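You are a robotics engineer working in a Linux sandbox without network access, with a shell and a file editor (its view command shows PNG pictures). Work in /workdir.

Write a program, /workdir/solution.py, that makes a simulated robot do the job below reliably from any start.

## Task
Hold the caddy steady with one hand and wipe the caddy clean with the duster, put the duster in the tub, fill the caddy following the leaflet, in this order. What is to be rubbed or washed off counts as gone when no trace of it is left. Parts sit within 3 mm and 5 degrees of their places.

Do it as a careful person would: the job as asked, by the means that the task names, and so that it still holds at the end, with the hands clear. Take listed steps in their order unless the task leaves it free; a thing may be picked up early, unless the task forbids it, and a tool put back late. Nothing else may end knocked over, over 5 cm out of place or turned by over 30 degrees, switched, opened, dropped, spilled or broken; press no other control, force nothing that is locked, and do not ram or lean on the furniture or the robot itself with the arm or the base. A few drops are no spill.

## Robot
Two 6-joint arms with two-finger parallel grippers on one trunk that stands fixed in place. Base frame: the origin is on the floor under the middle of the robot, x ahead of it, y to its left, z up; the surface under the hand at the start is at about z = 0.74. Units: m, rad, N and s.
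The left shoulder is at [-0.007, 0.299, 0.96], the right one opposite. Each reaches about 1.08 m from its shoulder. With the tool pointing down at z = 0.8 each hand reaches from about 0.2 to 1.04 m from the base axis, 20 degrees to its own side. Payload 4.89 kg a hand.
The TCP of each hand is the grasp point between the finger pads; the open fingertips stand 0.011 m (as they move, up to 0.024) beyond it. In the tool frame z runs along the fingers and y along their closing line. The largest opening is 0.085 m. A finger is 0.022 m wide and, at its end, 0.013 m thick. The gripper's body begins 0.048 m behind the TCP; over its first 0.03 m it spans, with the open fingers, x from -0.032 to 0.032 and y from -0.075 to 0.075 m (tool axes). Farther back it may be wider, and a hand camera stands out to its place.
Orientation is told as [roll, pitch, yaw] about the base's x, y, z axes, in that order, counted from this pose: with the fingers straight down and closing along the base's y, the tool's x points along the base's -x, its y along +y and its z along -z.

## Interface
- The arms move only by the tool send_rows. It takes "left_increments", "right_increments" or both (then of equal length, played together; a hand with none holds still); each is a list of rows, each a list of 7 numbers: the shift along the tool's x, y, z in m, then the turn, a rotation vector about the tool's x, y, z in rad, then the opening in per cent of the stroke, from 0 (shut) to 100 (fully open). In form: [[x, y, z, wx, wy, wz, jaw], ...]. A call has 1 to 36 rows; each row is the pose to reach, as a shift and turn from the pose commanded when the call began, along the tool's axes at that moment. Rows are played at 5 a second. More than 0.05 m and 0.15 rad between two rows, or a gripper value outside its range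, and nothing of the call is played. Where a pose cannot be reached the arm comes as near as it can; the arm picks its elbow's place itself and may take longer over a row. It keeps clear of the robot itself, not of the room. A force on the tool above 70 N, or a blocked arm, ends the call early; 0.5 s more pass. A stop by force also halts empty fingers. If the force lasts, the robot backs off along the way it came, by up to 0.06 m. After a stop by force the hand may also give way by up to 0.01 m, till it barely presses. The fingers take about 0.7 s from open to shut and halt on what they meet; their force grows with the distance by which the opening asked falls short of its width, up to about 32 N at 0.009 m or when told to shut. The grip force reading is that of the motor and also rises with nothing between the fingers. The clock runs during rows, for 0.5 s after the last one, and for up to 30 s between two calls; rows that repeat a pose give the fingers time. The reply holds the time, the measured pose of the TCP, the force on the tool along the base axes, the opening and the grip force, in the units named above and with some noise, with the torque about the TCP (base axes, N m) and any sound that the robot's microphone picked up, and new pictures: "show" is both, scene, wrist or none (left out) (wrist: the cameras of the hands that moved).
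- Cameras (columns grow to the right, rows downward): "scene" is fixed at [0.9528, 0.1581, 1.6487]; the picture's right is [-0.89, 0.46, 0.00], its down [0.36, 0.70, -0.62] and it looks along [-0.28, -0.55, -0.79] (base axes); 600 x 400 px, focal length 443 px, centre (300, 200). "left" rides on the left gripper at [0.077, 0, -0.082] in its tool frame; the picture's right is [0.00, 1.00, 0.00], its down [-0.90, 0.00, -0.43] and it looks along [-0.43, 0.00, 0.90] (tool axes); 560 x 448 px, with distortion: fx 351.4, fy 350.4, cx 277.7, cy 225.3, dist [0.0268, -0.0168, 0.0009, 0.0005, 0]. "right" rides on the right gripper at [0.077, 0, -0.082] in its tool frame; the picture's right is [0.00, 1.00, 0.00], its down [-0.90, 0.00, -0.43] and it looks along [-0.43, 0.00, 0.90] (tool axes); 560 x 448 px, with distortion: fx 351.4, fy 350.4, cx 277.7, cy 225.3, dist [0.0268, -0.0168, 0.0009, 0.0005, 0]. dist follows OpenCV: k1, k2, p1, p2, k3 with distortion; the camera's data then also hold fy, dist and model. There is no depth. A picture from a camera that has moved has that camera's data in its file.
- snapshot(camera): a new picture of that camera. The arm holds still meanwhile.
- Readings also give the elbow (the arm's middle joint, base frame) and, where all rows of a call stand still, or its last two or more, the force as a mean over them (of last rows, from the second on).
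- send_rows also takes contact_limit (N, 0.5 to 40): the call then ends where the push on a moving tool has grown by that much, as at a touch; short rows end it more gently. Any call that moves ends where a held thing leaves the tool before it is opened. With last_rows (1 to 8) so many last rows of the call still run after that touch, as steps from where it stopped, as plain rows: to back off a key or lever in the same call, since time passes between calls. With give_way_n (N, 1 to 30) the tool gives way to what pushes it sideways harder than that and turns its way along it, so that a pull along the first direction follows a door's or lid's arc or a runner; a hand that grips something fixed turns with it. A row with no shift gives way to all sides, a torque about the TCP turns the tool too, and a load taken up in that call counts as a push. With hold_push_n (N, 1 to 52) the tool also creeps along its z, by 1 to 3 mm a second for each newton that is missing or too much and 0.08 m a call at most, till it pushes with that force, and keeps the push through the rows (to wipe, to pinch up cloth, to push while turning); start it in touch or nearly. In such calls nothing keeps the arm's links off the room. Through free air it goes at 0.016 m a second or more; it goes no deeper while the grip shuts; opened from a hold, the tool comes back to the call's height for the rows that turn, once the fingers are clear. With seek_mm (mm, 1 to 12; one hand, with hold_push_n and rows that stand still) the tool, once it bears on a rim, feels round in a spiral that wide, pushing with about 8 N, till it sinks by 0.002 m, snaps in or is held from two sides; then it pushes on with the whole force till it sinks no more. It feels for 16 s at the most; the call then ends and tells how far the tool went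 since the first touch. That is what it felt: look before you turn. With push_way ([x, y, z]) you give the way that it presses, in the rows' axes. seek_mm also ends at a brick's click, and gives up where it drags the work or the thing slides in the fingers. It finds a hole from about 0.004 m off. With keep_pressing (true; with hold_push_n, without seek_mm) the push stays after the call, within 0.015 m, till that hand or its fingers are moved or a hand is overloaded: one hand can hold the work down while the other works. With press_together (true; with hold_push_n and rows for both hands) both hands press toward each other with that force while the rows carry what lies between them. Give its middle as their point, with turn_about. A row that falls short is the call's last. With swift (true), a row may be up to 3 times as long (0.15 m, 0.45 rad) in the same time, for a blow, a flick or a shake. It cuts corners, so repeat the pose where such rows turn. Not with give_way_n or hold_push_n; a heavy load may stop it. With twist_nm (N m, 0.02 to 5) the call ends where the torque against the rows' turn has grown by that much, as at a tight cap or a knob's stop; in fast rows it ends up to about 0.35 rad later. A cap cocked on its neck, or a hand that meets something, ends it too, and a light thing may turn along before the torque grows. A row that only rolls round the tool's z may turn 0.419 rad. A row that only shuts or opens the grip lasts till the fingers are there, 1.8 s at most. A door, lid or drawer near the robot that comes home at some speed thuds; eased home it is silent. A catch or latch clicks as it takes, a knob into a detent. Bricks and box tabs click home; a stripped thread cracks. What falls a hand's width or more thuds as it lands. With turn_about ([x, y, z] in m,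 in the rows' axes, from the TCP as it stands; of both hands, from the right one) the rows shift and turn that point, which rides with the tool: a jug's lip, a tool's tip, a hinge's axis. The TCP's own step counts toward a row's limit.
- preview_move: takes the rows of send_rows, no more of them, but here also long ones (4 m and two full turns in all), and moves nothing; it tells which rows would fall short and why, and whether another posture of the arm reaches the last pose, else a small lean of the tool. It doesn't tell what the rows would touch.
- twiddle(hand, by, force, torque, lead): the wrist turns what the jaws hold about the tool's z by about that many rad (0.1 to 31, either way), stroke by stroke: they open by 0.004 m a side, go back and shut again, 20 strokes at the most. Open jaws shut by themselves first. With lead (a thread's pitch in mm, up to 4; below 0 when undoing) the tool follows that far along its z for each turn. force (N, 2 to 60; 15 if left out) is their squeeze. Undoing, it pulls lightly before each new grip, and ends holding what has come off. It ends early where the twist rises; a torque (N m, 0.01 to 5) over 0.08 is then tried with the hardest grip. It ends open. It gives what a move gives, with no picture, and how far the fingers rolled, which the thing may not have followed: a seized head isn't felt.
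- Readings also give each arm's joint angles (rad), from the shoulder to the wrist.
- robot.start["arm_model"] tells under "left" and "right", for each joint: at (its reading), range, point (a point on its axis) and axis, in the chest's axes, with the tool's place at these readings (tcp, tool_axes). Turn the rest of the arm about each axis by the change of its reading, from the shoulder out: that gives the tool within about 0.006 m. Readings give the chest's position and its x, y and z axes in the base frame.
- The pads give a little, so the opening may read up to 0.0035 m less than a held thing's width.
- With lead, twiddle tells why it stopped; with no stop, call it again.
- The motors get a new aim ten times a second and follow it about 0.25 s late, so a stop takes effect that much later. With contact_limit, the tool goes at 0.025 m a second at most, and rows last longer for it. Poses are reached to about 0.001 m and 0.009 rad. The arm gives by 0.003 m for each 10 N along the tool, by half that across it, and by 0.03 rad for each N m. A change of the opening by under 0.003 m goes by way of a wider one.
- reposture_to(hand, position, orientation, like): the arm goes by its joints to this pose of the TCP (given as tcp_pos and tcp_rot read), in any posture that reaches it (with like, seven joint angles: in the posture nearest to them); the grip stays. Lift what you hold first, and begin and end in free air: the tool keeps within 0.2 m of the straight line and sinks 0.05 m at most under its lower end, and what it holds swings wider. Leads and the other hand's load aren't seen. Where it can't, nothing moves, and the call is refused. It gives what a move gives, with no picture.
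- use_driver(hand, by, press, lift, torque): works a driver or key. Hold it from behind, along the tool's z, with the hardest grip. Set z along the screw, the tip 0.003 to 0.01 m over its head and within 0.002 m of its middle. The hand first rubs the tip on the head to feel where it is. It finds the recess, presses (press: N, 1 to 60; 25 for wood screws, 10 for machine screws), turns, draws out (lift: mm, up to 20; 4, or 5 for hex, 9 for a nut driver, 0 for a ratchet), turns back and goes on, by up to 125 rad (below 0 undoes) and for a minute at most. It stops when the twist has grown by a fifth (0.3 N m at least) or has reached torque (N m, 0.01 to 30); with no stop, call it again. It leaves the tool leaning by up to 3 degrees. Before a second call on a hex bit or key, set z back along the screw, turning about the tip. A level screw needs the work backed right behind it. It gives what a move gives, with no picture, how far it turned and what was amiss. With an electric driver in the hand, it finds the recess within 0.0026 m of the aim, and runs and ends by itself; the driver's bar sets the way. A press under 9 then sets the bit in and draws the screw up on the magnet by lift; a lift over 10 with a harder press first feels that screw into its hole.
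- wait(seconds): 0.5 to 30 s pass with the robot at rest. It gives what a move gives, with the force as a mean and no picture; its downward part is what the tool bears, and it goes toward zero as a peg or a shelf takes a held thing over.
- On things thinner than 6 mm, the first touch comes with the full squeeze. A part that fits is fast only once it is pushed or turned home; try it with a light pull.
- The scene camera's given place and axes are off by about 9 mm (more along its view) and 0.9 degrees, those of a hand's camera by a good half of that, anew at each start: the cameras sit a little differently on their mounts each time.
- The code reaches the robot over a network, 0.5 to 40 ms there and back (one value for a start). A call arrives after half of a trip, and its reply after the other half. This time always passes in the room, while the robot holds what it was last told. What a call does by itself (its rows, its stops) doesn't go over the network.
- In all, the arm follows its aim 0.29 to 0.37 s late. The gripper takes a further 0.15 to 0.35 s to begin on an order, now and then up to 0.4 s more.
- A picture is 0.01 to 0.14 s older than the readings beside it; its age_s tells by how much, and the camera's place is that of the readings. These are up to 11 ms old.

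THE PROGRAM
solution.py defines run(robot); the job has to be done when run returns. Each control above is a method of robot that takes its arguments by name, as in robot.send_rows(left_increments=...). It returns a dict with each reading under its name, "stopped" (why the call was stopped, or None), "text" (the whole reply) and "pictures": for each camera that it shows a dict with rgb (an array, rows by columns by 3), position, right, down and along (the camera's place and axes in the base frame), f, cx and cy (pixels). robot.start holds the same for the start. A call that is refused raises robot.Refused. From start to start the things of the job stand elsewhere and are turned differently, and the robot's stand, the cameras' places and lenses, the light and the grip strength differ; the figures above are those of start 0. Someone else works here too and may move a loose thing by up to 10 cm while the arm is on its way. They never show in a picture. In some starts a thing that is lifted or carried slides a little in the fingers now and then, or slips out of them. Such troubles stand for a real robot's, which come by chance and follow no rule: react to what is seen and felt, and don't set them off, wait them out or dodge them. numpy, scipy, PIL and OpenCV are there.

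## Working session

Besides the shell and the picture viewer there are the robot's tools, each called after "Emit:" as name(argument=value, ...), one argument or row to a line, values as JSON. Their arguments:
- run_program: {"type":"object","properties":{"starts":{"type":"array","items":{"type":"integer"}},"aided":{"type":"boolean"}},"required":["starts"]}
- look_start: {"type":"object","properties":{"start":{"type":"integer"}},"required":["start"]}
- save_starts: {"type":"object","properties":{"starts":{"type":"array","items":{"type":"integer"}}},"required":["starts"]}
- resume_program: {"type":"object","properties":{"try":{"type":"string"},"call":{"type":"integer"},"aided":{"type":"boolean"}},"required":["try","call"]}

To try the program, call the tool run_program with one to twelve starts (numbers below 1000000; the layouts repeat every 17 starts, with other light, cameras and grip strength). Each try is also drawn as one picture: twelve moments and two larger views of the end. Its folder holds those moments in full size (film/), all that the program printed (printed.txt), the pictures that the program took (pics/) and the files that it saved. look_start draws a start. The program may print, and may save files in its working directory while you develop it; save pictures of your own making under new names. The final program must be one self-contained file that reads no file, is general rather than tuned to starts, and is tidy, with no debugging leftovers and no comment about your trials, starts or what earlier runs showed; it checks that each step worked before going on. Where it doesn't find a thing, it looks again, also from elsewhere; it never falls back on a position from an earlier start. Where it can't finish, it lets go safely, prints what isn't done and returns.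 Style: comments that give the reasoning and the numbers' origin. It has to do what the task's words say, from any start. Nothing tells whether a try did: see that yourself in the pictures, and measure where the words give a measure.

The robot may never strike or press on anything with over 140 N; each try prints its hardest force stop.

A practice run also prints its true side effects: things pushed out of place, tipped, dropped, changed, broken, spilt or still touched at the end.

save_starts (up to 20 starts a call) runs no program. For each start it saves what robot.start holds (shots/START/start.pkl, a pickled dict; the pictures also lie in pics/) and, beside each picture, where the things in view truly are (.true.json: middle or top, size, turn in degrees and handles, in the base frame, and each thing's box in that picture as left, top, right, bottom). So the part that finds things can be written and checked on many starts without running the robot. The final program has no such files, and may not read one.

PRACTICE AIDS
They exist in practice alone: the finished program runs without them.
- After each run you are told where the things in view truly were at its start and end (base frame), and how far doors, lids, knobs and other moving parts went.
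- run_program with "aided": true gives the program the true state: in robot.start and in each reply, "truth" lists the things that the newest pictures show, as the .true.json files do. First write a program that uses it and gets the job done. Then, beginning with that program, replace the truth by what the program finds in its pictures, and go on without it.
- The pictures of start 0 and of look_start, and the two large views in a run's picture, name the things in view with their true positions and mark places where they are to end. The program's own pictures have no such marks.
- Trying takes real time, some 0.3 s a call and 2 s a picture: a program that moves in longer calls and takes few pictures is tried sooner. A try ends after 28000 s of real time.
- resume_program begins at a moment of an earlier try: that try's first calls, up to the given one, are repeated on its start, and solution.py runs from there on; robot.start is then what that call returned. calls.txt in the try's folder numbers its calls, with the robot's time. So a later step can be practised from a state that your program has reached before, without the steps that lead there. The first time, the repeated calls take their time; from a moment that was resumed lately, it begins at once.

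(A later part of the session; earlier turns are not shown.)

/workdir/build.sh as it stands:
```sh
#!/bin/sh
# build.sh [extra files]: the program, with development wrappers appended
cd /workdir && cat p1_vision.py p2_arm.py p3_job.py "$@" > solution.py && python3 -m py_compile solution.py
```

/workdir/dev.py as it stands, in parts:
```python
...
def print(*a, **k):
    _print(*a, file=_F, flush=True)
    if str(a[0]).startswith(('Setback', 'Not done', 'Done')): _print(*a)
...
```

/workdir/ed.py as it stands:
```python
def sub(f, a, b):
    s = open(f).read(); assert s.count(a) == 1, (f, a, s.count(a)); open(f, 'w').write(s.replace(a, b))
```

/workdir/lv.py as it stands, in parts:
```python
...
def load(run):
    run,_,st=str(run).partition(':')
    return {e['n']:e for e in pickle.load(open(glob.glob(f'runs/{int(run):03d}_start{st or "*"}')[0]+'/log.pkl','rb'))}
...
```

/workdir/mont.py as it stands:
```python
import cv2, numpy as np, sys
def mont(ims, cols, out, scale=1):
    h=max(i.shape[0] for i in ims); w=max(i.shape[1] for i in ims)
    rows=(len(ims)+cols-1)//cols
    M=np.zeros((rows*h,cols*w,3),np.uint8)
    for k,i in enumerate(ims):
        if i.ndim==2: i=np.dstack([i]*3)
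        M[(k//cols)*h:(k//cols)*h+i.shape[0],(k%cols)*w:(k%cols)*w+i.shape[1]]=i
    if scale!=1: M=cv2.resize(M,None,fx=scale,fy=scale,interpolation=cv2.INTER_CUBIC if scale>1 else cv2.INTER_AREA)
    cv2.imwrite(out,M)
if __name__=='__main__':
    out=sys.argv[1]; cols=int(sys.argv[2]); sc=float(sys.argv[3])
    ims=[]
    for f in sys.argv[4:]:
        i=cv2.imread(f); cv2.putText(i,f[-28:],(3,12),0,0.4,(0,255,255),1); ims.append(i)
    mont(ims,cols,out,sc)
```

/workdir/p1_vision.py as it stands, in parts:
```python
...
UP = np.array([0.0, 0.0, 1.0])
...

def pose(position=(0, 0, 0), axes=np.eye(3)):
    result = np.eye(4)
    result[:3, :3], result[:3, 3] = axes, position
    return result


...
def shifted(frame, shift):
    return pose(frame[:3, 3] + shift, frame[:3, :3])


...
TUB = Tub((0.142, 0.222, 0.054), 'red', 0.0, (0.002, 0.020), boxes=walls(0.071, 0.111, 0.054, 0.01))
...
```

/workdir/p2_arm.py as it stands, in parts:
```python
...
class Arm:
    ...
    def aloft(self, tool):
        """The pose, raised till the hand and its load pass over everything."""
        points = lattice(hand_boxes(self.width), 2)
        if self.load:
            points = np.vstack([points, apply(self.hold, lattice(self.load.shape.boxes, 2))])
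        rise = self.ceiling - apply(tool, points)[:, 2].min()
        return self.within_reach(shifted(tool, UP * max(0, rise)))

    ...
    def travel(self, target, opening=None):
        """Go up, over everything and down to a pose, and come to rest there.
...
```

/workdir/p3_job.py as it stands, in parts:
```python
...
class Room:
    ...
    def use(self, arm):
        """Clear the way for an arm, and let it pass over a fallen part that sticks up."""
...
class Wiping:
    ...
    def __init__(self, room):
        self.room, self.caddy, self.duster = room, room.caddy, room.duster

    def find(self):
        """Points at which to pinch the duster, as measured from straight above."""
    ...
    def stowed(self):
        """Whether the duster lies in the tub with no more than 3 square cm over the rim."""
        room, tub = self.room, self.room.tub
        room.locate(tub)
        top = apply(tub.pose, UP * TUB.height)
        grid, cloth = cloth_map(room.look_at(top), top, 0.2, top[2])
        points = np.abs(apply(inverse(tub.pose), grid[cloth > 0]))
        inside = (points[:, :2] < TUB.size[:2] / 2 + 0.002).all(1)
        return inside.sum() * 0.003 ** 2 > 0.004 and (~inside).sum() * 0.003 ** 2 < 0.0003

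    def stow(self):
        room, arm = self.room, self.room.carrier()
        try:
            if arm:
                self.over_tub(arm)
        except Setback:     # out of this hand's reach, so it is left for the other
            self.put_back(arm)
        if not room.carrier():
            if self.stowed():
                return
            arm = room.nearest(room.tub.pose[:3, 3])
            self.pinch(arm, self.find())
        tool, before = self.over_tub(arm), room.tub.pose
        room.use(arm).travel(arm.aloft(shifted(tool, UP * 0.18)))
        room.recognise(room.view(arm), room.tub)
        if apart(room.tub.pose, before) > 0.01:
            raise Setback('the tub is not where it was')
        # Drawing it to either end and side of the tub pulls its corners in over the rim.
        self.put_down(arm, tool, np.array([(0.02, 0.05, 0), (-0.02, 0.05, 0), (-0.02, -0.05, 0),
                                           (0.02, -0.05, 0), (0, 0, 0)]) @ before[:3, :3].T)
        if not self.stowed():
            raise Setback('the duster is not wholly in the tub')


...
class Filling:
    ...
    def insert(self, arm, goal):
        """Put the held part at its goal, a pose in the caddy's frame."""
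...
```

```bash
cd /workdir; fs=""; for s in 101 102 9 16 26 33 103 106; do d=runs/033_start$s/pics; f=$(ls $d/*_right.png $d/*_left.png | sort -t/ -k4 | tail -2 | head -1); fs="$fs $f"; done; python3 mont.py my/a.png 4 0.6 $fs; grep -h -A3 "stow *$" runs/033_start{101,16,103}/log.txt | cut -c1-190;  grep "feel" runs/033_start16/log.txt | tail -6; grep -c "feel True" runs/033_start*/log.txt
```

```text
[ 154.0  343s c54] stow
[ 157.2  363s c56]   truth duster off [-12. -11.  11.] yaw None tilt None
[ 157.2  364s c56]   fit v18 recognise tub (978.1 -328.3 740.0 | 0.0 0.0 -44.5) d (0.3 0.0 0.0 | 0.0 0.0 -0.2) sup 0.82 sh 0.28 col 0.99 w 0.82 sp 7.15
[ 157.2  364s c56]   fit v18 stayed tub (978.0 -328.2 740.0 | 0.0 0.0 -44.3) d (0.2 0.0 0.0 | 0.0 0.0 -0.0) sup 0.93 sh 0.28 col 1.00 w 0.93 sp 1.47
--
[ 157.4  332s c56] stow
[ 160.3  357s c58]   fit v19 recognise tub (979.3 -328.6 740.0 | 0.0 0.0 -44.7) d (-0.0 0.0 -0.0 | 0.0 0.0 -0.2) sup 0.64 sh 0.28 col 1.00 w 0.64 sp 7.11
[ 160.3  358s c58]   fit v19 stayed tub (979.2 -328.6 740.0 | 0.0 0.0 -44.6) d (-0.1 0.0 0.0 | 0.0 0.0 -0.2) sup 0.61 sh 0.28 col 1.00 w 0.61 sp 1.46
[ 160.3  358s c58]   sight v19 tub
--
[ 153.3  333s c56] stow
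[ 157.6  365s c58]   truth duster off [ -1. -11.  17.] yaw None tilt None
[ 157.6  365s c58]   fit v19 recognise tub (924.0 449.9 740.0 | 0.0 0.0 0.9) d (0.2 0.0 0.0 | 0.0 0.0 -0.0) sup 0.52 sh 0.27 col 0.52 w 0.48 sp 10.00
[ 157.6  365s c58]   fit v19 stayed tub (924.0 449.9 740.0 | 0.0 0.0 0.9) d (0.1 -0.0 0.0 | 0.0 0.0 -0.0) sup 0.52 sh 0.27 col 0.52 w 0.48 sp 2.00
[ 168.8  420s c61]   feel False err [-1.1  0.5 -0.2] F [-0.8, 0.0, -0.2]
[ 170.7  436s c62]   feel False err [-0.8  0.2  0.5] F [-0.8, -0.7, -0.7]
[ 172.8  454s c63]   feel False err [-1.8 -0.3  0.1] F [-0.5, -0.8, 0.1]
[ 177.5  483s c64]   feel False err [ 0.4 -0.1 -0.4] F [-0.1, -0.2, -0.9]
[ 179.8  499s c65]   feel False err [-0.3 -0.2  0.1] F [0.7, -0.2, 0.0]
[ 182.7  521s c66]   feel False err [ 0.7 -0.7 -1.3] F [0.3, 0.5, -0.6]
runs/033_start101/log.txt:2
runs/033_start102/log.txt:2
runs/033_start103/log.txt:2
runs/033_start106/log.txt:2
runs/033_start16/log.txt:2
runs/033_start26/log.txt:2
runs/033_start33/log.txt:2
runs/033_start9/log.txt:2
```

View /workdir/my/a.png

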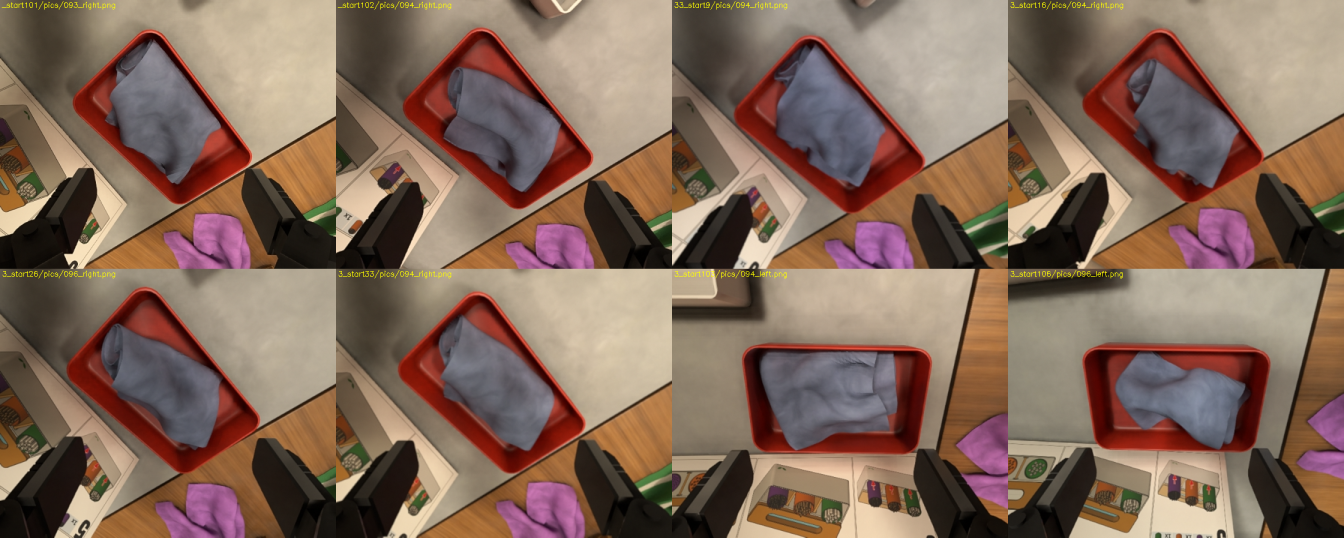

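```bash
cd /workdir; cat > chk.py <<'E'
"""chk.py < text: errors of the parts against their places, from the 'truly, at the end' lines"""
import re, sys, numpy as np
G = {'pocket divider': [(-.0306, .037, .782), (-.0306, -.037, .782)], 'tissue pack': [(.0317, 0, .777)], 'slotted lid': [(.0317, 0, .823)],
     'sugar pot': [(-.0306, .0742, .796)], 'stirrer pot': [(-.0306, 0, .796)], 'toothpick pot': [(-.0306, -.0742, .796)]}
for line in sys.stdin:
    it = re.findall(r'([a-z][a-z ]*?) middle \[([^\]]*)\], turned (-?[\d.]+)', line)
    if not it: continue
    it = [(n.strip(), np.array(eval(p)), float(a)) for n, p, a in it]
    _, c, ca = it[0]; t = np.radians(ca + 90); R = np.array([[np.cos(t), np.sin(t), 0], [-np.sin(t), np.cos(t), 0], [0, 0, 1]])
    out = []
    for n, p, a in it[1:]:
        if n in G:
            l = R @ (p - c * (1, 1, 0)); e = min((l - g for g in G[n]), key=np.linalg.norm) * 1000
            da = (a - ca - 90 * ('divider' in n) + 90) % 180 - 90
            out.append('%s %.1f%s/%+.0f°' % (n.split()[0][:4], np.hypot(*e[:2]), ' z%+.0f' % e[2] if abs(e[2]) > .5 else '', da))
    print(line[:4], '; '.join(out))
E
python3 chk.py <<'E'
100: caddy middle [0.726, 0.26, 0.781], turned -102.0 degrees; duster middle [0.904, 0.448, 0.77]; pocket divider middle [0.703, 0.303, 0.782], turned -12.0 degrees; pocket divider middle [0.689, 0.229, 0.782], turned -12.0 degrees; tissue pack middle [0.758, 0.254, 0.777], turned -102.0 degrees; slotted lid middle [0.757, 0.253, 0.823], turned -102.0 degrees; sugar pot middle [0.711, 0.339, 0.796], turned -103.0 degrees; stirrer pot middle [0.695, 0.267, 0.796], turned -103.0 degrees; toothpick pot middle [0.681, 0.194, 0.796], turned -103.0 degrees
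102: caddy middle [0.708, -0.338, 0.781], turned -131.0 degrees; pocket divider middle [0.709, -0.29, 0.782], turned -41.0 degrees; pocket divider middle [0.66, -0.346, 0.782], turned -41.0 degrees; tissue pack middle [0.732, -0.359, 0.777], turned -130.0 degrees; slotted lid middle [0.732, -0.359, 0.823], turned -131.0 degrees; sugar pot middle [0.733, -0.261, 0.796], turned -132.0 degrees; stirrer pot middle [0.684, -0.317, 0.796], turned -134.0 degrees; toothpick pot middle [0.635, -0.374, 0.796], turned -132.0 degrees
103: caddy middle [0.752, 0.223, 0.781], turned -88.0 degrees; pocket divider middle [0.719, 0.259, 0.782], turned 2.0 degrees; pocket divider middle [0.722, 0.185, 0.782], turned 2.0 degrees; tissue pack middle [0.783, 0.226, 0.777], turned -87.0 degrees; slotted lid middle [0.783, 0.225, 0.823], turned -88.0 degrees; sugar pot middle [0.717, 0.296, 0.796], turned -89.0 degrees; stirrer pot middle [0.721, 0.223, 0.796], turned -88.0 degrees; toothpick pot middle [0.723, 0.148, 0.796], turned -87.0 degrees
104: caddy middle [0.74, 0.252, 0.781], turned -103.0 degrees; pocket divider middle [0.718, 0.295, 0.782], turned -13.0 degrees; pocket divider middle [0.702, 0.223, 0.782], turned -13.0 degrees; tissue pack middle [0.771, 0.246, 0.777], turned -103.0 degrees; slotted lid middle [0.771, 0.245, 0.823], turned -103.0 degrees; sugar pot middle [0.727, 0.332, 0.796], turned -103.0 degrees; stirrer pot middle [0.71, 0.259, 0.796], turned -103.0 degrees; toothpick pot middle [0.693, 0.187, 0.796], turned -103.0 degrees
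105: caddy middle [0.748, 0.259, 0.781], turned -92.0 degrees; pocket divider middle [0.719, 0.296, 0.782], turned -2.0 degrees; pocket divider middle [0.717, 0.222, 0.782], turned -2.0 degrees; tissue pack middle [0.779, 0.259, 0.777], turned -91.0 degrees; slotted lid middle [0.779, 0.257, 0.823], turned -91.0 degrees; sugar pot middle [0.718, 0.334, 0.796], turned -93.0 degrees; stirrer pot middle [0.717, 0.259, 0.796], turned -93.0 degrees; toothpick pot middle [0.715, 0.185, 0.796], turned -93.0 degrees
106: caddy middle [0.758, 0.244, 0.781], turned -83.0 degrees; pocket divider middle [0.723, 0.277, 0.782], turned 7.0 degrees; pocket divider middle [0.732, 0.204, 0.782], turned 7.0 degrees; tissue pack middle [0.789, 0.248, 0.777], turned -83.0 degrees; slotted lid middle [0.789, 0.248, 0.823], turned -83.0 degrees; sugar pot middle [0.717, 0.314, 0.796], turned -85.0 degrees; stirrer pot middle [0.727, 0.241, 0.796], turned -79.0 degrees; toothpick pot middle [0.735, 0.166, 0.796], turned -83.0 degrees
107: caddy middle [0.726, 0.27, 0.781], turned -102.0 degrees; tissue pack middle [0.757, 0.264, 0.777], turned -102.0 degrees; slotted lid middle [0.757, 0.263, 0.823], turned -102.0 degrees; sugar pot middle [0.71, 0.35, 0.796], turned -101.0 degrees; stirrer pot middle [0.696, 0.277, 0.796], turned -102.0 degrees; toothpick pot middle [0.681, 0.204, 0.796], turned -102.0 degrees
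108: caddy middle [0.74, 0.288, 0.781], turned -81.0 degrees; tissue pack middle [0.772, 0.293, 0.777], turned -80.0 degrees; slotted lid middle [0.771, 0.293, 0.823], turned -81.0 degrees; sugar pot middle [0.697, 0.356, 0.796], turned -81.0 degrees; stirrer pot middle [0.71, 0.283, 0.796], turned -81.0 degrees; toothpick pot middle [0.72, 0.209, 0.796], turned -81.0 degrees
109: caddy middle [0.725, 0.243, 0.781], turned -73.0 degrees; pocket divider middle [0.684, 0.269, 0.782], turned -163.0 degrees; pocket divider middle [0.707, 0.199, 0.782], turned 17.0 degrees; tissue pack middle [0.754, 0.253, 0.777], turned -72.0 degrees; slotted lid middle [0.755, 0.252, 0.823], turned -73.0 degrees; sugar pot middle [0.674, 0.305, 0.796], turned -72.0 degrees; stirrer pot middle [0.696, 0.233, 0.796], turned -73.0 degrees; toothpick pot middle [0.717, 0.162, 0.796], turned -73.0 degrees
E
ls runs/032_start109/pics | grep png | tr '\n' ' '; ls runs/032_start109/film
```

```text
100: pock 0.9/+0°; pock 1.3/+0°; tiss 1.2/+0°; slot 0.4/+0°; suga 0.5/-1°; stir 1.2/-1°; toot 0.4/-1°
102: pock 0.2/+0°; pock 0.6/+0°; tiss 0.2/+1°; slot 0.2/+0°; suga 1.1/-1°; stir 1.3/-3°; toot 1.2/-1°
103: pock 1.1/+0°; pock 0.7/+0°; tiss 2.0/+1°; slot 1.1/+0°; suga 1.8/-1°; stir 1.1/+0°; toot 1.0/+1°
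104: pock 0.5/+0°; pock 0.2/+0°; tiss 1.1/+0°; slot 0.2/+0°; suga 0.8/+0°; stir 0.2/+0°; toot 0.6/+0°
105: pock 1.1/+0°; pock 1.4/+0°; tiss 1.3/+1°; slot 1.1/+1°; suga 2.0/-1°; stir 1.1/-1°; toot 0.9/-1°
106: pock 0.1/+0°; pock 0.5/+0°; tiss 0.5/+0°; slot 0.5/+0°; suga 1.6/-2°; stir 1.0/+4°; toot 1.8/+0°
107: tiss 0.6/+0°; slot 0.4/+0°; suga 1.8/+1°; stir 0.6/+0°; toot 0.4/+0°
108: tiss 0.7/+1°; slot 0.3/+0°; suga 1.3/+0°; stir 0.3/+0°; toot 1.7/+0°
109: pock 1.0/+0°; pock 0.6/+0°; tiss 1.5/+1°; slot 0.4/+0°; suga 0.0/+1°; stir 1.1/+0°; toot 1.2/+0°
000_left.png 000_right.png 000_scene.png 001_scene.png 005_left.png 008_left.png 011_left.png 015_left.png 018_left.png 024_right.png 027_right.png 031_right.png 034_right.png 040_left.png 041_scene.png 043_left.png 045_left.png 058_right.png 061_right.png 085_right.png 090_left.png 098_left.png 100_left.png 104_right.png 106_right.png 108_right.png 111_right.png 113_right.png 115_right.png 117_right.png 124_right.png 129_right.png 140_left.png 143_left.png 145_left.png 153_left.png 157_left.png 172_left.png 176_right.png 180_left.png 187_left.png 191_left.png 203_left.png 207_right.png 211_left.png 218_left.png 222_left.png 262_left.png 266_right.png 270_left.png 277_left.png 281_left.png 288_left.png 292_right.png 294_right.png 300_right.png 304_right.png 317_left.png 319_left.png 322_left.png 328_left.png 332_left.png 340_left.png 344_right.png 346_right.png 352_right.png 356_right.png 370_left.png 372_left.png 374_left.png 376_left.png 378_left.png 381_left.png 383_left.png 00_0s.png
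01_31s.png
02_75s.png
03_96s.png
04_123s.png
05_158s.png
06_238s.png
07_298s.png
08_372s.png
09_460s.png
10_640s.png
11_719s.png
```

View /workdir/runs/032_start109/film.png

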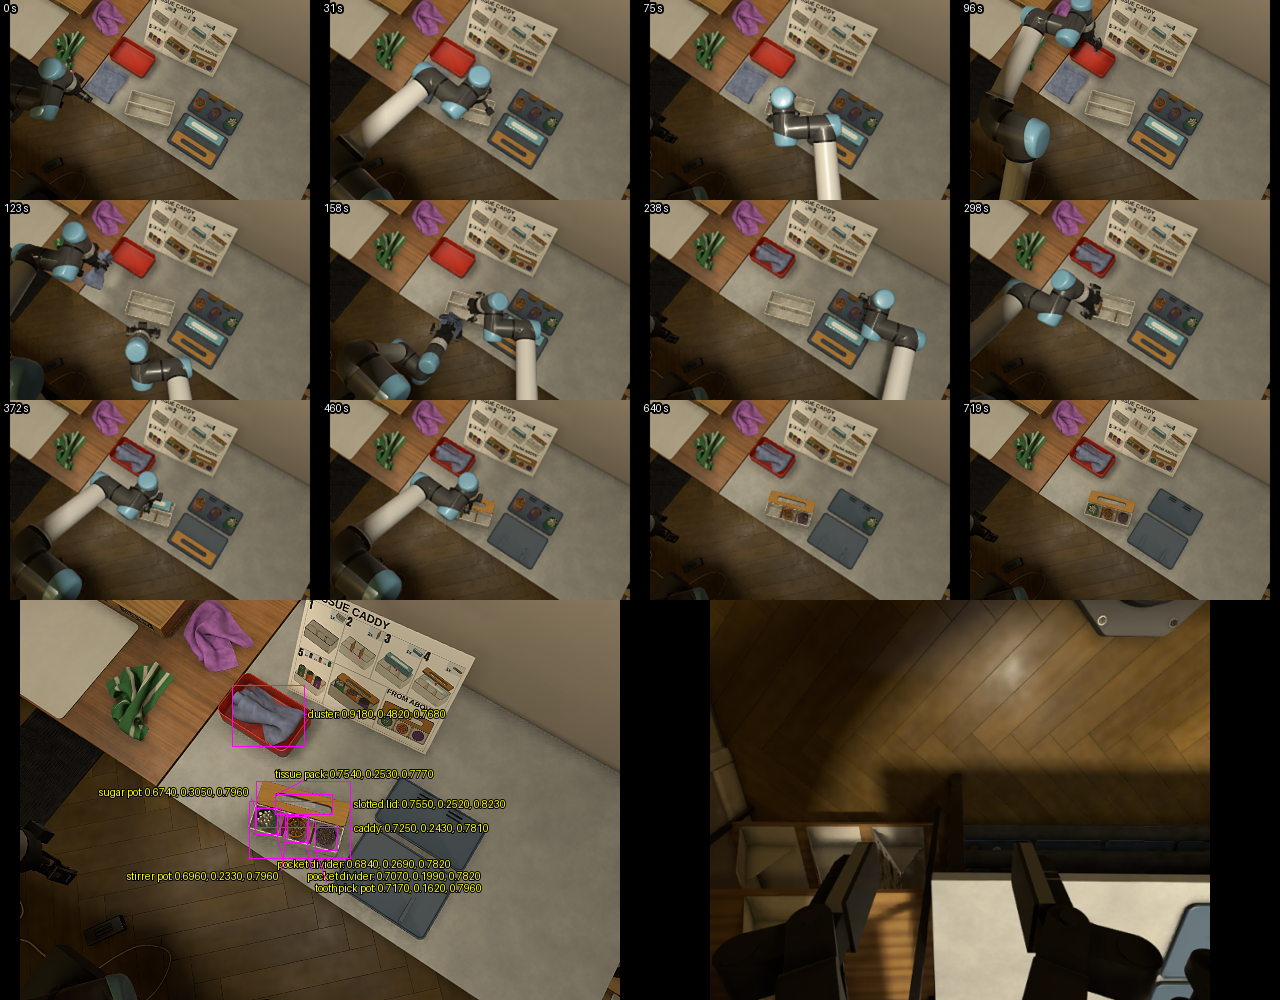

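```bash
cd /workdir; cat > walls.py <<'E'
"""walls.py RUN: the wall before and after the wiping (the inspection pictures), for each start"""
import sys, glob, json, cv2, numpy as np
from mont import mont
ims = []
for d in sorted(glob.glob(f'runs/{int(sys.argv[1]):03d}_start*')):
    fs = []
    for j in sorted(glob.glob(d + '/pics/*_left.json') + glob.glob(d + '/pics/*_right.json')):
        c = json.load(open(j))
        if 'along' in c and abs(c['along'][2] + 0.6465) < 0.02 and c['position'][2] < 0.95: fs.append(j[:-4] + 'png')
    for f in (fs[0], fs[-1]):
        i = cv2.imread(f)[110:340, 40:520]; g = np.median(i[90:140, 160:320]); i = np.clip(i * (150 / g), 0, 255).astype(np.uint8)
        cv2.putText(i, d[-8:] + ' ' + f[-13:-4] + ' of %d' % len(fs), (3, 14), 0, 0.5, (0, 255, 255), 1); ims.append(i)
mont(ims, 4, 'my/a.png', 0.85)
E
cat runs/032_start101/pics/088_right.json; python3 walls.py 32
```

```text
{"position": [0.5348, -0.1742, 0.9322], "right": [0.6827, 0.7307, -0.0038], "down": [0.4764, -0.4412, 0.7605], "along": [0.5539, -0.5211, -0.6494], "f": 351.4, "cx": 277.7, "cy": 225.3, "fy": 350.4, "dist": [0.0268, -0.0168, 0.0009, 0.0005, 0], "model": "radial", "age_s": 0.092}
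```

View /workdir/my/a.png

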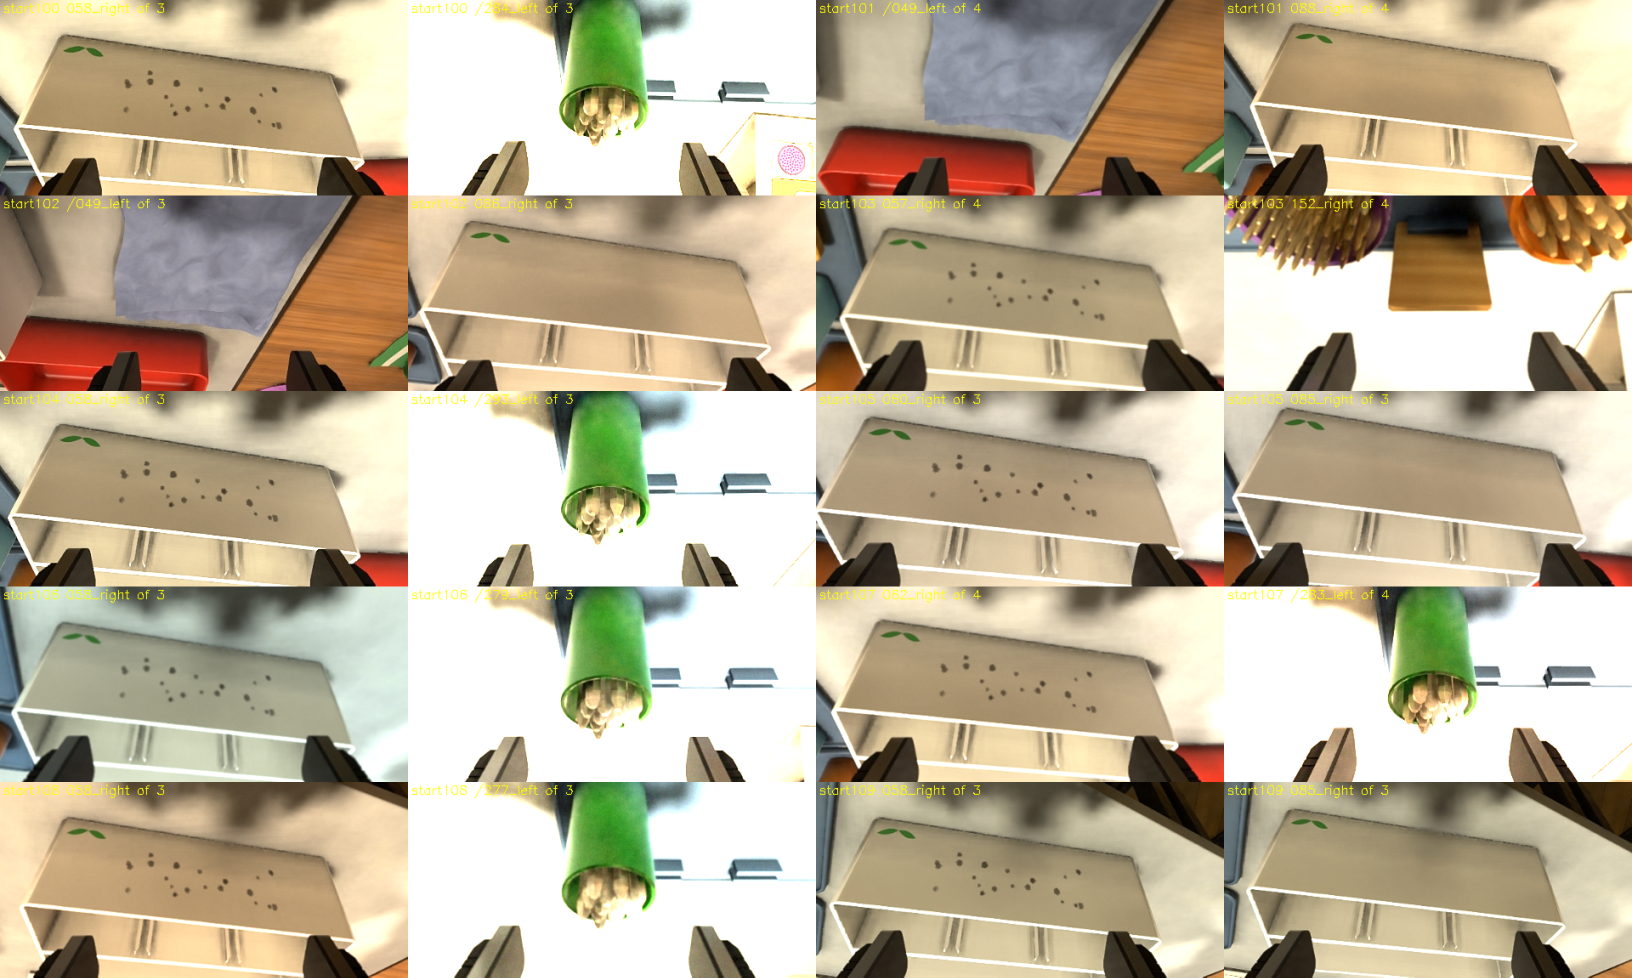

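```bash
cd /workdir; sed -i "s/and c\['position'\]\[2\] < 0.95/and abs(c['position'][2] - 0.932) < 0.01 and c['position'][0] < 0.62 and 52 < int(j.split('\/')[-1][:3]) < 150/; s/for f in (fs\[0\], fs\[-1\])/for f in (fs[-1],)/; s/mont(ims, 4, 'my\/a.png', 0.85)/mont(ims, 3, 'my\/a.png', 0.9)/" walls.py; python3 walls.py 32
```

```text
(no output)
```

View /workdir/my/a.png

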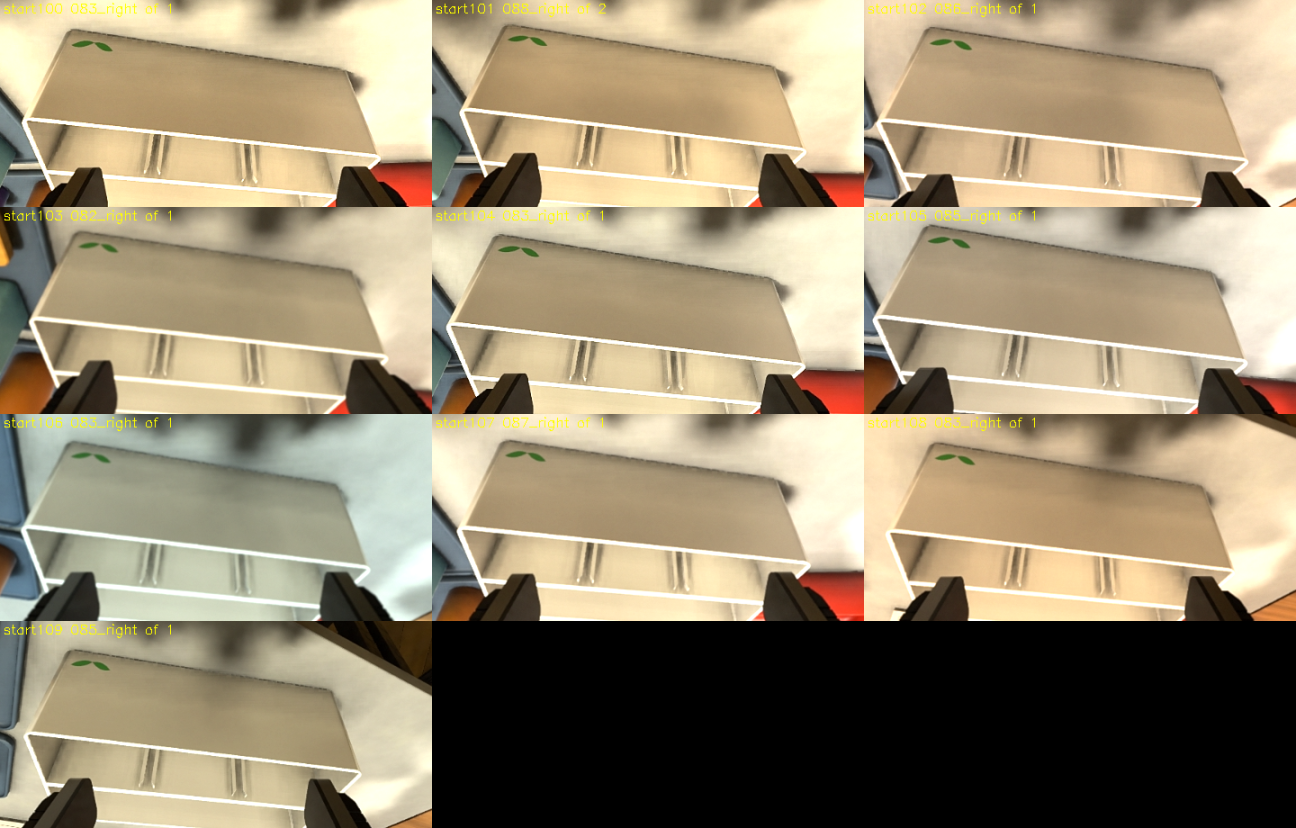

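```bash
cd /workdir; cat > my/e42.py <<'E'
import sys; sys.path.insert(0, '/workdir')
from ed import sub
sub('p3_job.py', """        self.room, self.caddy, self.duster = room, room.caddy, room.duster
""", """        self.room, self.caddy, self.duster = room, room.caddy, room.duster
        self.overhangs = 0      # how often a corner of the duster was seen over the tub's rim
""")
sub('p3_job.py', """        inside = (points[:, :2] < TUB.size[:2] / 2 + 0.002).all(1)
        return inside.sum() * 0.003 ** 2 > 0.004 and (~inside).sum() * 0.003 ** 2 < 0.0003
""", """        within = (points[:, :2] < TUB.size[:2] / 2 + 0.002).all(1)
        inside, outside = np.array([within.sum(), (~within).sum()]) * 0.3 ** 2      # square cm
        if inside > 40 and 3 <= outside < 0.2 * inside:
            self.overhangs += 1
            if self.overhangs > 3:      # no reason to leave the caddy empty
                print("A corner of the duster stays over the tub's rim.")
                return True
        return inside > 40 and outside < 3
""")
sub('p3_job.py', """        room.use(arm).travel(arm.aloft(shifted(tool, UP * 0.18)))
""", """        # From beside the tub, the camera sees both its ends past the duster.
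        room.use(arm).travel(arm.aloft(shifted(tool, UP * 0.2 - 0.12 * before[:3, 0])))
""")
E
python3 my/e42.py; ./build.sh dev.py
```

```text
(no output)
```

Emit:
run_program(
  starts=[109,101,104,110,111,112,113,114,115,116],
  aided=true,
)

```text
start 109: the program ran to its end; ended at 633 s after 286 calls; force stops 0; side effects: none; picture: runs/034_start109/film.png
truly, at the start (base frame, m): caddy middle [0.728, 0.244, 0.781], turned -73.0 degrees; duster middle [0.724, 0.524, 0.747]; duster tub top [0.915, 0.483, 0.744], turned -91.0 degrees; pocket divider middle [0.953, 0.008, 0.783], turned -90.0 degrees; pocket divider middle [0.953, -0.078, 0.783], turned -90.0 degrees; tissue pack middle [0.777, -0.035, 0.778], turned -90.0 degrees; slotted lid middle [0.686, -0.035, 0.76], turned -90.0 degrees; sugar pot middle [0.877, -0.123, 0.797], turned -90.0 degrees; stirrer pot middle [0.877, 0.053, 0.797], turned -90.0 degrees; toothpick pot middle [0.877, -0.035, 0.797], turned -90.0 degrees; tub middle [0.915, 0.483, 0.767], turned -91.0 degrees; tea towel middle [0.754, 0.812, 0.758]
truly, at the end (base frame, m): caddy middle [0.727, 0.242, 0.781], turned -73.0 degrees; duster middle [0.917, 0.48, 0.767]; pocket divider middle [0.686, 0.268, 0.782], turned -162.0 degrees; pocket divider middle [0.709, 0.197, 0.782], turned 17.0 degrees; tissue pack middle [0.756, 0.252, 0.777], turned -73.0 degrees; slotted lid middle [0.757, 0.251, 0.823], turned -73.0 degrees; sugar pot middle [0.675, 0.303, 0.796], turned -72.0 degrees; stirrer pot middle [0.697, 0.232, 0.796], turned -73.0 degrees; toothpick pot middle [0.718, 0.162, 0.796], turned -73.0 degrees
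Done.

start 101: the program ran to its end; ended at 619 s after 295 calls; force stops 0; side effects: none; picture: runs/034_start101/film.png
truly, at the start (base frame, m): caddy middle [0.687, -0.334, 0.781], turned -144.0 degrees; duster middle [0.883, -0.141, 0.747]; duster tub top [0.978, -0.329, 0.744], turned -134.0 degrees; pocket divider middle [0.691, -0.679, 0.783], turned -134.0 degrees; pocket divider middle [0.631, -0.741, 0.783], turned -134.0 degrees; tissue pack middle [0.527, -0.579, 0.778], turned -132.0 degrees; slotted lid middle [0.46, -0.518, 0.76], turned -132.0 degrees; sugar pot middle [0.545, -0.72, 0.797], turned -134.0 degrees; stirrer pot middle [0.668, -0.594, 0.797], turned -134.0 degrees; toothpick pot middle [0.606, -0.657, 0.797], turned -134.0 degrees; tissue tray middle [0.492, -0.548, 0.746], turned -132.0 degrees; pot tray middle [0.626, -0.676, 0.75], turned -134.0 degrees
truly, at the end (base frame, m): caddy middle [0.687, -0.333, 0.781], turned -144.0 degrees; duster middle [0.993, -0.31, 0.768]; pocket divider middle [0.699, -0.287, 0.782], turned -54.0 degrees; pocket divider middle [0.639, -0.33, 0.782], turned -54.0 degrees; tissue pack middle [0.705, -0.359, 0.777], turned -144.0 degrees; slotted lid middle [0.706, -0.359, 0.823], turned -144.0 degrees; sugar pot middle [0.729, -0.264, 0.796], turned -145.0 degrees; stirrer pot middle [0.669, -0.308, 0.796], turned -144.0 degrees; toothpick pot middle [0.609, -0.352, 0.796], turned -145.0 degrees; tissue tray middle [0.492, -0.548, 0.746], turned -132.0 degrees; pot tray middle [0.627, -0.676, 0.75], turned -134.0 degrees
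Done.

start 104: the program ran to its end; ended at 853 s after 357 calls; force stops 0; side effects: none; picture: runs/034_start104/film.png
truly, at the start (base frame, m): caddy middle [0.741, 0.253, 0.781], turned -103.0 degrees; duster middle [0.724, 0.524, 0.747]; duster tub top [0.922, 0.483, 0.744], turned -94.0 degrees; pocket divider middle [0.953, 0.008, 0.783], turned -90.0 degrees; pocket divider middle [0.953, -0.078, 0.783], turned -90.0 degrees; tissue pack middle [0.777, -0.035, 0.778], turned -90.0 degrees; slotted lid middle [0.686, -0.035, 0.76], turned -90.0 degrees; sugar pot middle [0.877, -0.123, 0.797], turned -90.0 degrees; stirrer pot middle [0.877, 0.053, 0.797], turned -90.0 degrees; toothpick pot middle [0.877, -0.035, 0.797], turned -90.0 degrees
truly, at the end (base frame, m): caddy middle [0.74, 0.254, 0.781], turned -104.0 degrees; duster middle [0.922, 0.482, 0.768]; duster tub top [0.922, 0.483, 0.744], turned -94.0 degrees; pocket divider middle [0.719, 0.297, 0.782], turned -14.0 degrees; pocket divider middle [0.701, 0.225, 0.782], turned -13.0 degrees; tissue pack middle [0.771, 0.248, 0.777], turned -104.0 degrees; slotted lid middle [0.77, 0.246, 0.823], turned -104.0 degrees; sugar pot middle [0.727, 0.333, 0.796], turned -140.0 degrees; stirrer pot middle [0.709, 0.261, 0.796], turned -108.0 degrees; toothpick pot middle [0.691, 0.19, 0.796], turned -105.0 degrees
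Setback: the fingers missed the tissue pack
Setback: the green pot slipped out of the left hand
Setback: the green pot is not where it was
Done.

start 110: the program ran to its end; ended at 730 s after 320 calls; force stops 0; side effects: none; picture: runs/034_start110/film.png
truly, at the start (base frame, m): caddy middle [0.745, 0.276, 0.781], turned -83.0 degrees; duster middle [0.724, 0.524, 0.747]; duster tub top [0.911, 0.448, 0.744], turned -88.0 degrees; pocket divider middle [0.953, 0.008, 0.783], turned -90.0 degrees; pocket divider middle [0.953, -0.078, 0.783], turned -90.0 degrees; tissue pack middle [0.777, -0.035, 0.778], turned -90.0 degrees; slotted lid middle [0.686, -0.035, 0.76], turned -90.0 degrees; sugar pot middle [0.877, -0.123, 0.797], turned -90.0 degrees; stirrer pot middle [0.877, 0.053, 0.797], turned -90.0 degrees; toothpick pot middle [0.877, -0.035, 0.797], turned -90.0 degrees; tub middle [0.911, 0.448, 0.767], turned -88.0 degrees
truly, at the end (base frame, m): caddy middle [0.745, 0.276, 0.781], turned -83.0 degrees; duster middle [0.909, 0.449, 0.767]; pocket divider middle [0.709, 0.308, 0.782], turned 7.0 degrees; pocket divider middle [0.718, 0.235, 0.782], turned 7.0 degrees; tissue pack middle [0.776, 0.279, 0.777], turned -83.0 degrees; slotted lid middle [0.776, 0.28, 0.823], turned -83.0 degrees; sugar pot middle [0.705, 0.345, 0.796], turned -83.0 degrees; stirrer pot middle [0.714, 0.273, 0.796], turned -83.0 degrees; toothpick pot middle [0.723, 0.198, 0.796], turned -81.0 degrees
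Setback: the tissue pack slipped out of the left hand
Setback: the tissue pack is not where it was
Setback: the tissue pack is not where it was
Setback: the purple pot slipped out of the right hand
Done.

start 111: the program ran to its end; ended at 615 s after 303 calls; force stops 0; side effects: none; picture: runs/034_start111/film.png
truly, at the start (base frame, m): caddy middle [0.704, -0.332, 0.781], turned -137.0 degrees; duster middle [0.883, -0.141, 0.747]; duster tub top [0.975, -0.316, 0.744], turned -131.0 degrees; pocket divider middle [0.68, -0.668, 0.783], turned -135.0 degrees; pocket divider middle [0.619, -0.729, 0.783], turned -135.0 degrees; tissue pack middle [0.525, -0.574, 0.778], turned -135.0 degrees; slotted lid middle [0.461, -0.51, 0.76], turned -135.0 degrees; sugar pot middle [0.533, -0.707, 0.797], turned -135.0 degrees; stirrer pot middle [0.658, -0.582, 0.797], turned -135.0 degrees; toothpick pot middle [0.596, -0.645, 0.797], turned -135.0 degrees; tissue tray middle [0.492, -0.541, 0.746], turned -135.0 degrees; pot tray middle [0.615, -0.664, 0.75], turned -135.0 degrees
truly, at the end (base frame, m): caddy middle [0.705, -0.332, 0.781], turned -137.0 degrees; duster middle [0.985, -0.306, 0.769]; pocket divider middle [0.711, -0.284, 0.782], turned -47.0 degrees; pocket divider middle [0.657, -0.334, 0.782], turned -47.0 degrees; tissue pack middle [0.727, -0.354, 0.777], turned -137.0 degrees; slotted lid middle [0.727, -0.355, 0.823], turned -137.0 degrees; sugar pot middle [0.738, -0.258, 0.796], turned -137.0 degrees; stirrer pot middle [0.684, -0.308, 0.796], turned -136.0 degrees; toothpick pot middle [0.63, -0.359, 0.796], turned -137.0 degrees; tissue tray middle [0.492, -0.541, 0.746], turned -135.0 degrees; pot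 tray middle [0.615, -0.664, 0.75], turned -135.0 degrees
Setback: the tissue pack is not where it was
Done.

start 112: the program ran to its end; ended at 623 s after 282 calls; force stops 0; side effects: none; picture: runs/034_start112/film.png
truly, at the start (base frame, m): caddy middle [0.756, 0.244, 0.781], turned -92.0 degrees; duster middle [0.724, 0.524, 0.747]; duster tub top [0.914, 0.464, 0.744], turned -93.0 degrees; pocket divider middle [0.961, 0.007, 0.783], turned -90.0 degrees; pocket divider middle [0.962, -0.079, 0.783], turned -90.0 degrees; tissue pack middle [0.777, -0.035, 0.778], turned -90.0 degrees; slotted lid middle [0.686, -0.035, 0.76], turned -90.0 degrees; sugar pot middle [0.886, -0.125, 0.797], turned -90.0 degrees; stirrer pot middle [0.885, 0.051, 0.797], turned -90.0 degrees; toothpick pot middle [0.886, -0.037, 0.797], turned -90.0 degrees; tissue tray middle [0.73, -0.035, 0.746], turned -90.0 degrees
truly, at the end (base frame, m): caddy middle [0.756, 0.243, 0.781], turned -92.0 degrees; duster middle [0.914, 0.462, 0.769]; pocket divider middle [0.727, 0.281, 0.782], turned -2.0 degrees; pocket divider middle [0.724, 0.207, 0.782], turned -2.0 degrees; tissue pack middle [0.788, 0.242, 0.777], turned -92.0 degrees; slotted lid middle [0.787, 0.241, 0.823], turned -92.0 degrees; sugar pot middle [0.728, 0.318, 0.796], turned -91.0 degrees; stirrer pot middle [0.726, 0.244, 0.796], turned -92.0 degrees; toothpick pot middle [0.723, 0.171, 0.796], turned -92.0 degrees
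Done.

start 113: the program ran to its end; ended at 639 s after 287 calls; force stops 0; side effects: none; picture: runs/034_start113/film.png
truly, at the start (base frame, m): caddy middle [0.732, 0.267, 0.781], turned -107.0 degrees; duster middle [0.724, 0.524, 0.747]; duster tub top [0.92, 0.455, 0.744], turned -90.0 degrees; pocket divider middle [0.953, 0.008, 0.783], turned -90.0 degrees; pocket divider middle [0.953, -0.078, 0.783], turned -90.0 degrees; tissue pack middle [0.777, -0.035, 0.778], turned -90.0 degrees; slotted lid middle [0.686, -0.035, 0.76], turned -90.0 degrees; sugar pot middle [0.877, -0.123, 0.797], turned -90.0 degrees; stirrer pot middle [0.877, 0.053, 0.797], turned -90.0 degrees; toothpick pot middle [0.877, -0.035, 0.797], turned -90.0 degrees; tissue tray middle [0.73, -0.035, 0.746], turned -90.0 degrees; tub middle [0.92, 0.455, 0.767], turned -90.0 degrees
truly, at the end (base frame, m): caddy middle [0.733, 0.265, 0.781], turned -107.0 degrees; duster middle [0.922, 0.449, 0.767]; pocket divider middle [0.715, 0.309, 0.782], turned -17.0 degrees; tissue pack middle [0.763, 0.257, 0.777], turned -107.0 degrees; slotted lid middle [0.763, 0.256, 0.823], turned -107.0 degrees; sugar pot middle [0.724, 0.345, 0.796], turned -107.0 degrees; toothpick pot middle [0.682, 0.203, 0.796], turned -103.0 degrees
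Done.

start 114: the program ran to its end; ended at 675 s after 294 calls; force stops 0; side effects: none; picture: runs/034_start114/film.png
truly, at the start (base frame, m): caddy middle [0.737, 0.249, 0.781], turned -70.0 degrees; duster middle [0.724, 0.524, 0.747]; duster tub top [0.923, 0.452, 0.744], turned -90.0 degrees; pocket divider middle [0.953, 0.008, 0.783], turned -90.0 degrees; pocket divider middle [0.953, -0.078, 0.783], turned -90.0 degrees; tissue pack middle [0.777, -0.035, 0.778], turned -90.0 degrees; slotted lid middle [0.686, -0.035, 0.76], turned -90.0 degrees; sugar pot middle [0.877, -0.123, 0.797], turned -90.0 degrees; stirrer pot middle [0.877, 0.053, 0.797], turned -90.0 degrees; toothpick pot middle [0.877, -0.035, 0.797], turned -90.0 degrees; tissue tray middle [0.73, -0.035, 0.746], turned -90.0 degrees; pot tray middle [0.905, -0.035, 0.75], turned -90.0 degrees
truly, at the end (base frame, m): caddy middle [0.738, 0.25, 0.781], turned -70.0 degrees; duster middle [0.923, 0.444, 0.767]; pocket divider middle [0.697, 0.274, 0.782], turned -160.0 degrees; pocket divider middle [0.722, 0.205, 0.782], turned 20.0 degrees; tissue pack middle [0.768, 0.261, 0.777], turned -70.0 degrees; slotted lid middle [0.767, 0.26, 0.823], turned -70.0 degrees; sugar pot middle [0.683, 0.309, 0.796], turned -51.0 degrees; stirrer pot middle [0.709, 0.239, 0.796], turned -75.0 degrees; toothpick pot middle [0.734, 0.169, 0.796], turned -70.0 degrees
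Done.

start 115: the program ran to its end; ended at 642 s after 294 calls; force stops 0; side effects: none; picture: runs/034_start115/film.png
truly, at the start (base frame, m): caddy middle [0.726, 0.26, 0.781], turned -102.0 degrees; duster middle [0.724, 0.524, 0.747]; duster tub top [0.903, 0.461, 0.744], turned -91.0 degrees; pocket divider middle [0.953, 0.008, 0.783], turned -90.0 degrees; pocket divider middle [0.953, -0.078, 0.783], turned -90.0 degrees; tissue pack middle [0.777, -0.035, 0.778], turned -90.0 degrees; slotted lid middle [0.686, -0.035, 0.76], turned -90.0 degrees; sugar pot middle [0.877, -0.123, 0.797], turned -90.0 degrees; stirrer pot middle [0.877, 0.053, 0.797], turned -90.0 degrees; toothpick pot middle [0.877, -0.035, 0.797], turned -90.0 degrees
truly, at the end (base frame, m): caddy middle [0.706, 0.31, 0.781], turned -99.0 degrees; duster middle [0.904, 0.455, 0.767]; pocket divider middle [0.682, 0.352, 0.782], turned -9.0 degrees; tissue pack middle [0.738, 0.304, 0.777], turned -100.0 degrees; slotted lid middle [0.738, 0.304, 0.823], turned -99.0 degrees; sugar pot middle [0.688, 0.387, 0.796], turned -100.0 degrees; stirrer pot middle [0.676, 0.315, 0.796], turned -99.0 degrees; toothpick pot middle [0.663, 0.243, 0.796], turned -99.0 degrees
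Setback: the fingers missed the caddy's wall
Done.

start 116: the program ran to its end; ended at 619 s after 283 calls; force stops 0; side effects: none; picture: runs/034_start116/film.png
truly, at the start (base frame, m): caddy middle [0.735, 0.232, 0.781], turned -97.0 degrees; duster middle [0.724, 0.524, 0.747]; duster tub top [0.917, 0.484, 0.744], turned -87.0 degrees; pocket divider middle [0.953, 0.008, 0.783], turned -90.0 degrees; pocket divider middle [0.953, -0.078, 0.783], turned -90.0 degrees; tissue pack middle [0.777, -0.035, 0.778], turned -90.0 degrees; slotted lid middle [0.686, -0.035, 0.76], turned -90.0 degrees; sugar pot middle [0.877, -0.123, 0.797], turned -90.0 degrees; stirrer pot middle [0.877, 0.053, 0.797], turned -90.0 degrees; toothpick pot middle [0.877, -0.035, 0.797], turned -90.0 degrees; tissue tray middle [0.73, -0.035, 0.746], turned -90.0 degrees
truly, at the end (base frame, m): caddy middle [0.734, 0.229, 0.781], turned -98.0 degrees; duster middle [0.919, 0.476, 0.767]; pocket divider middle [0.709, 0.27, 0.782], turned -8.0 degrees; pocket divider middle [0.699, 0.197, 0.782], turned -8.0 degrees; tissue pack middle [0.766, 0.224, 0.777], turned -97.0 degrees; slotted lid middle [0.766, 0.224, 0.823], turned -98.0 degrees; sugar pot middle [0.713, 0.306, 0.796], turned -98.0 degrees; stirrer pot middle [0.704, 0.233, 0.796], turned -98.0 degrees; toothpick pot middle [0.694, 0.159, 0.796], turned -99.0 degrees
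Done.
```

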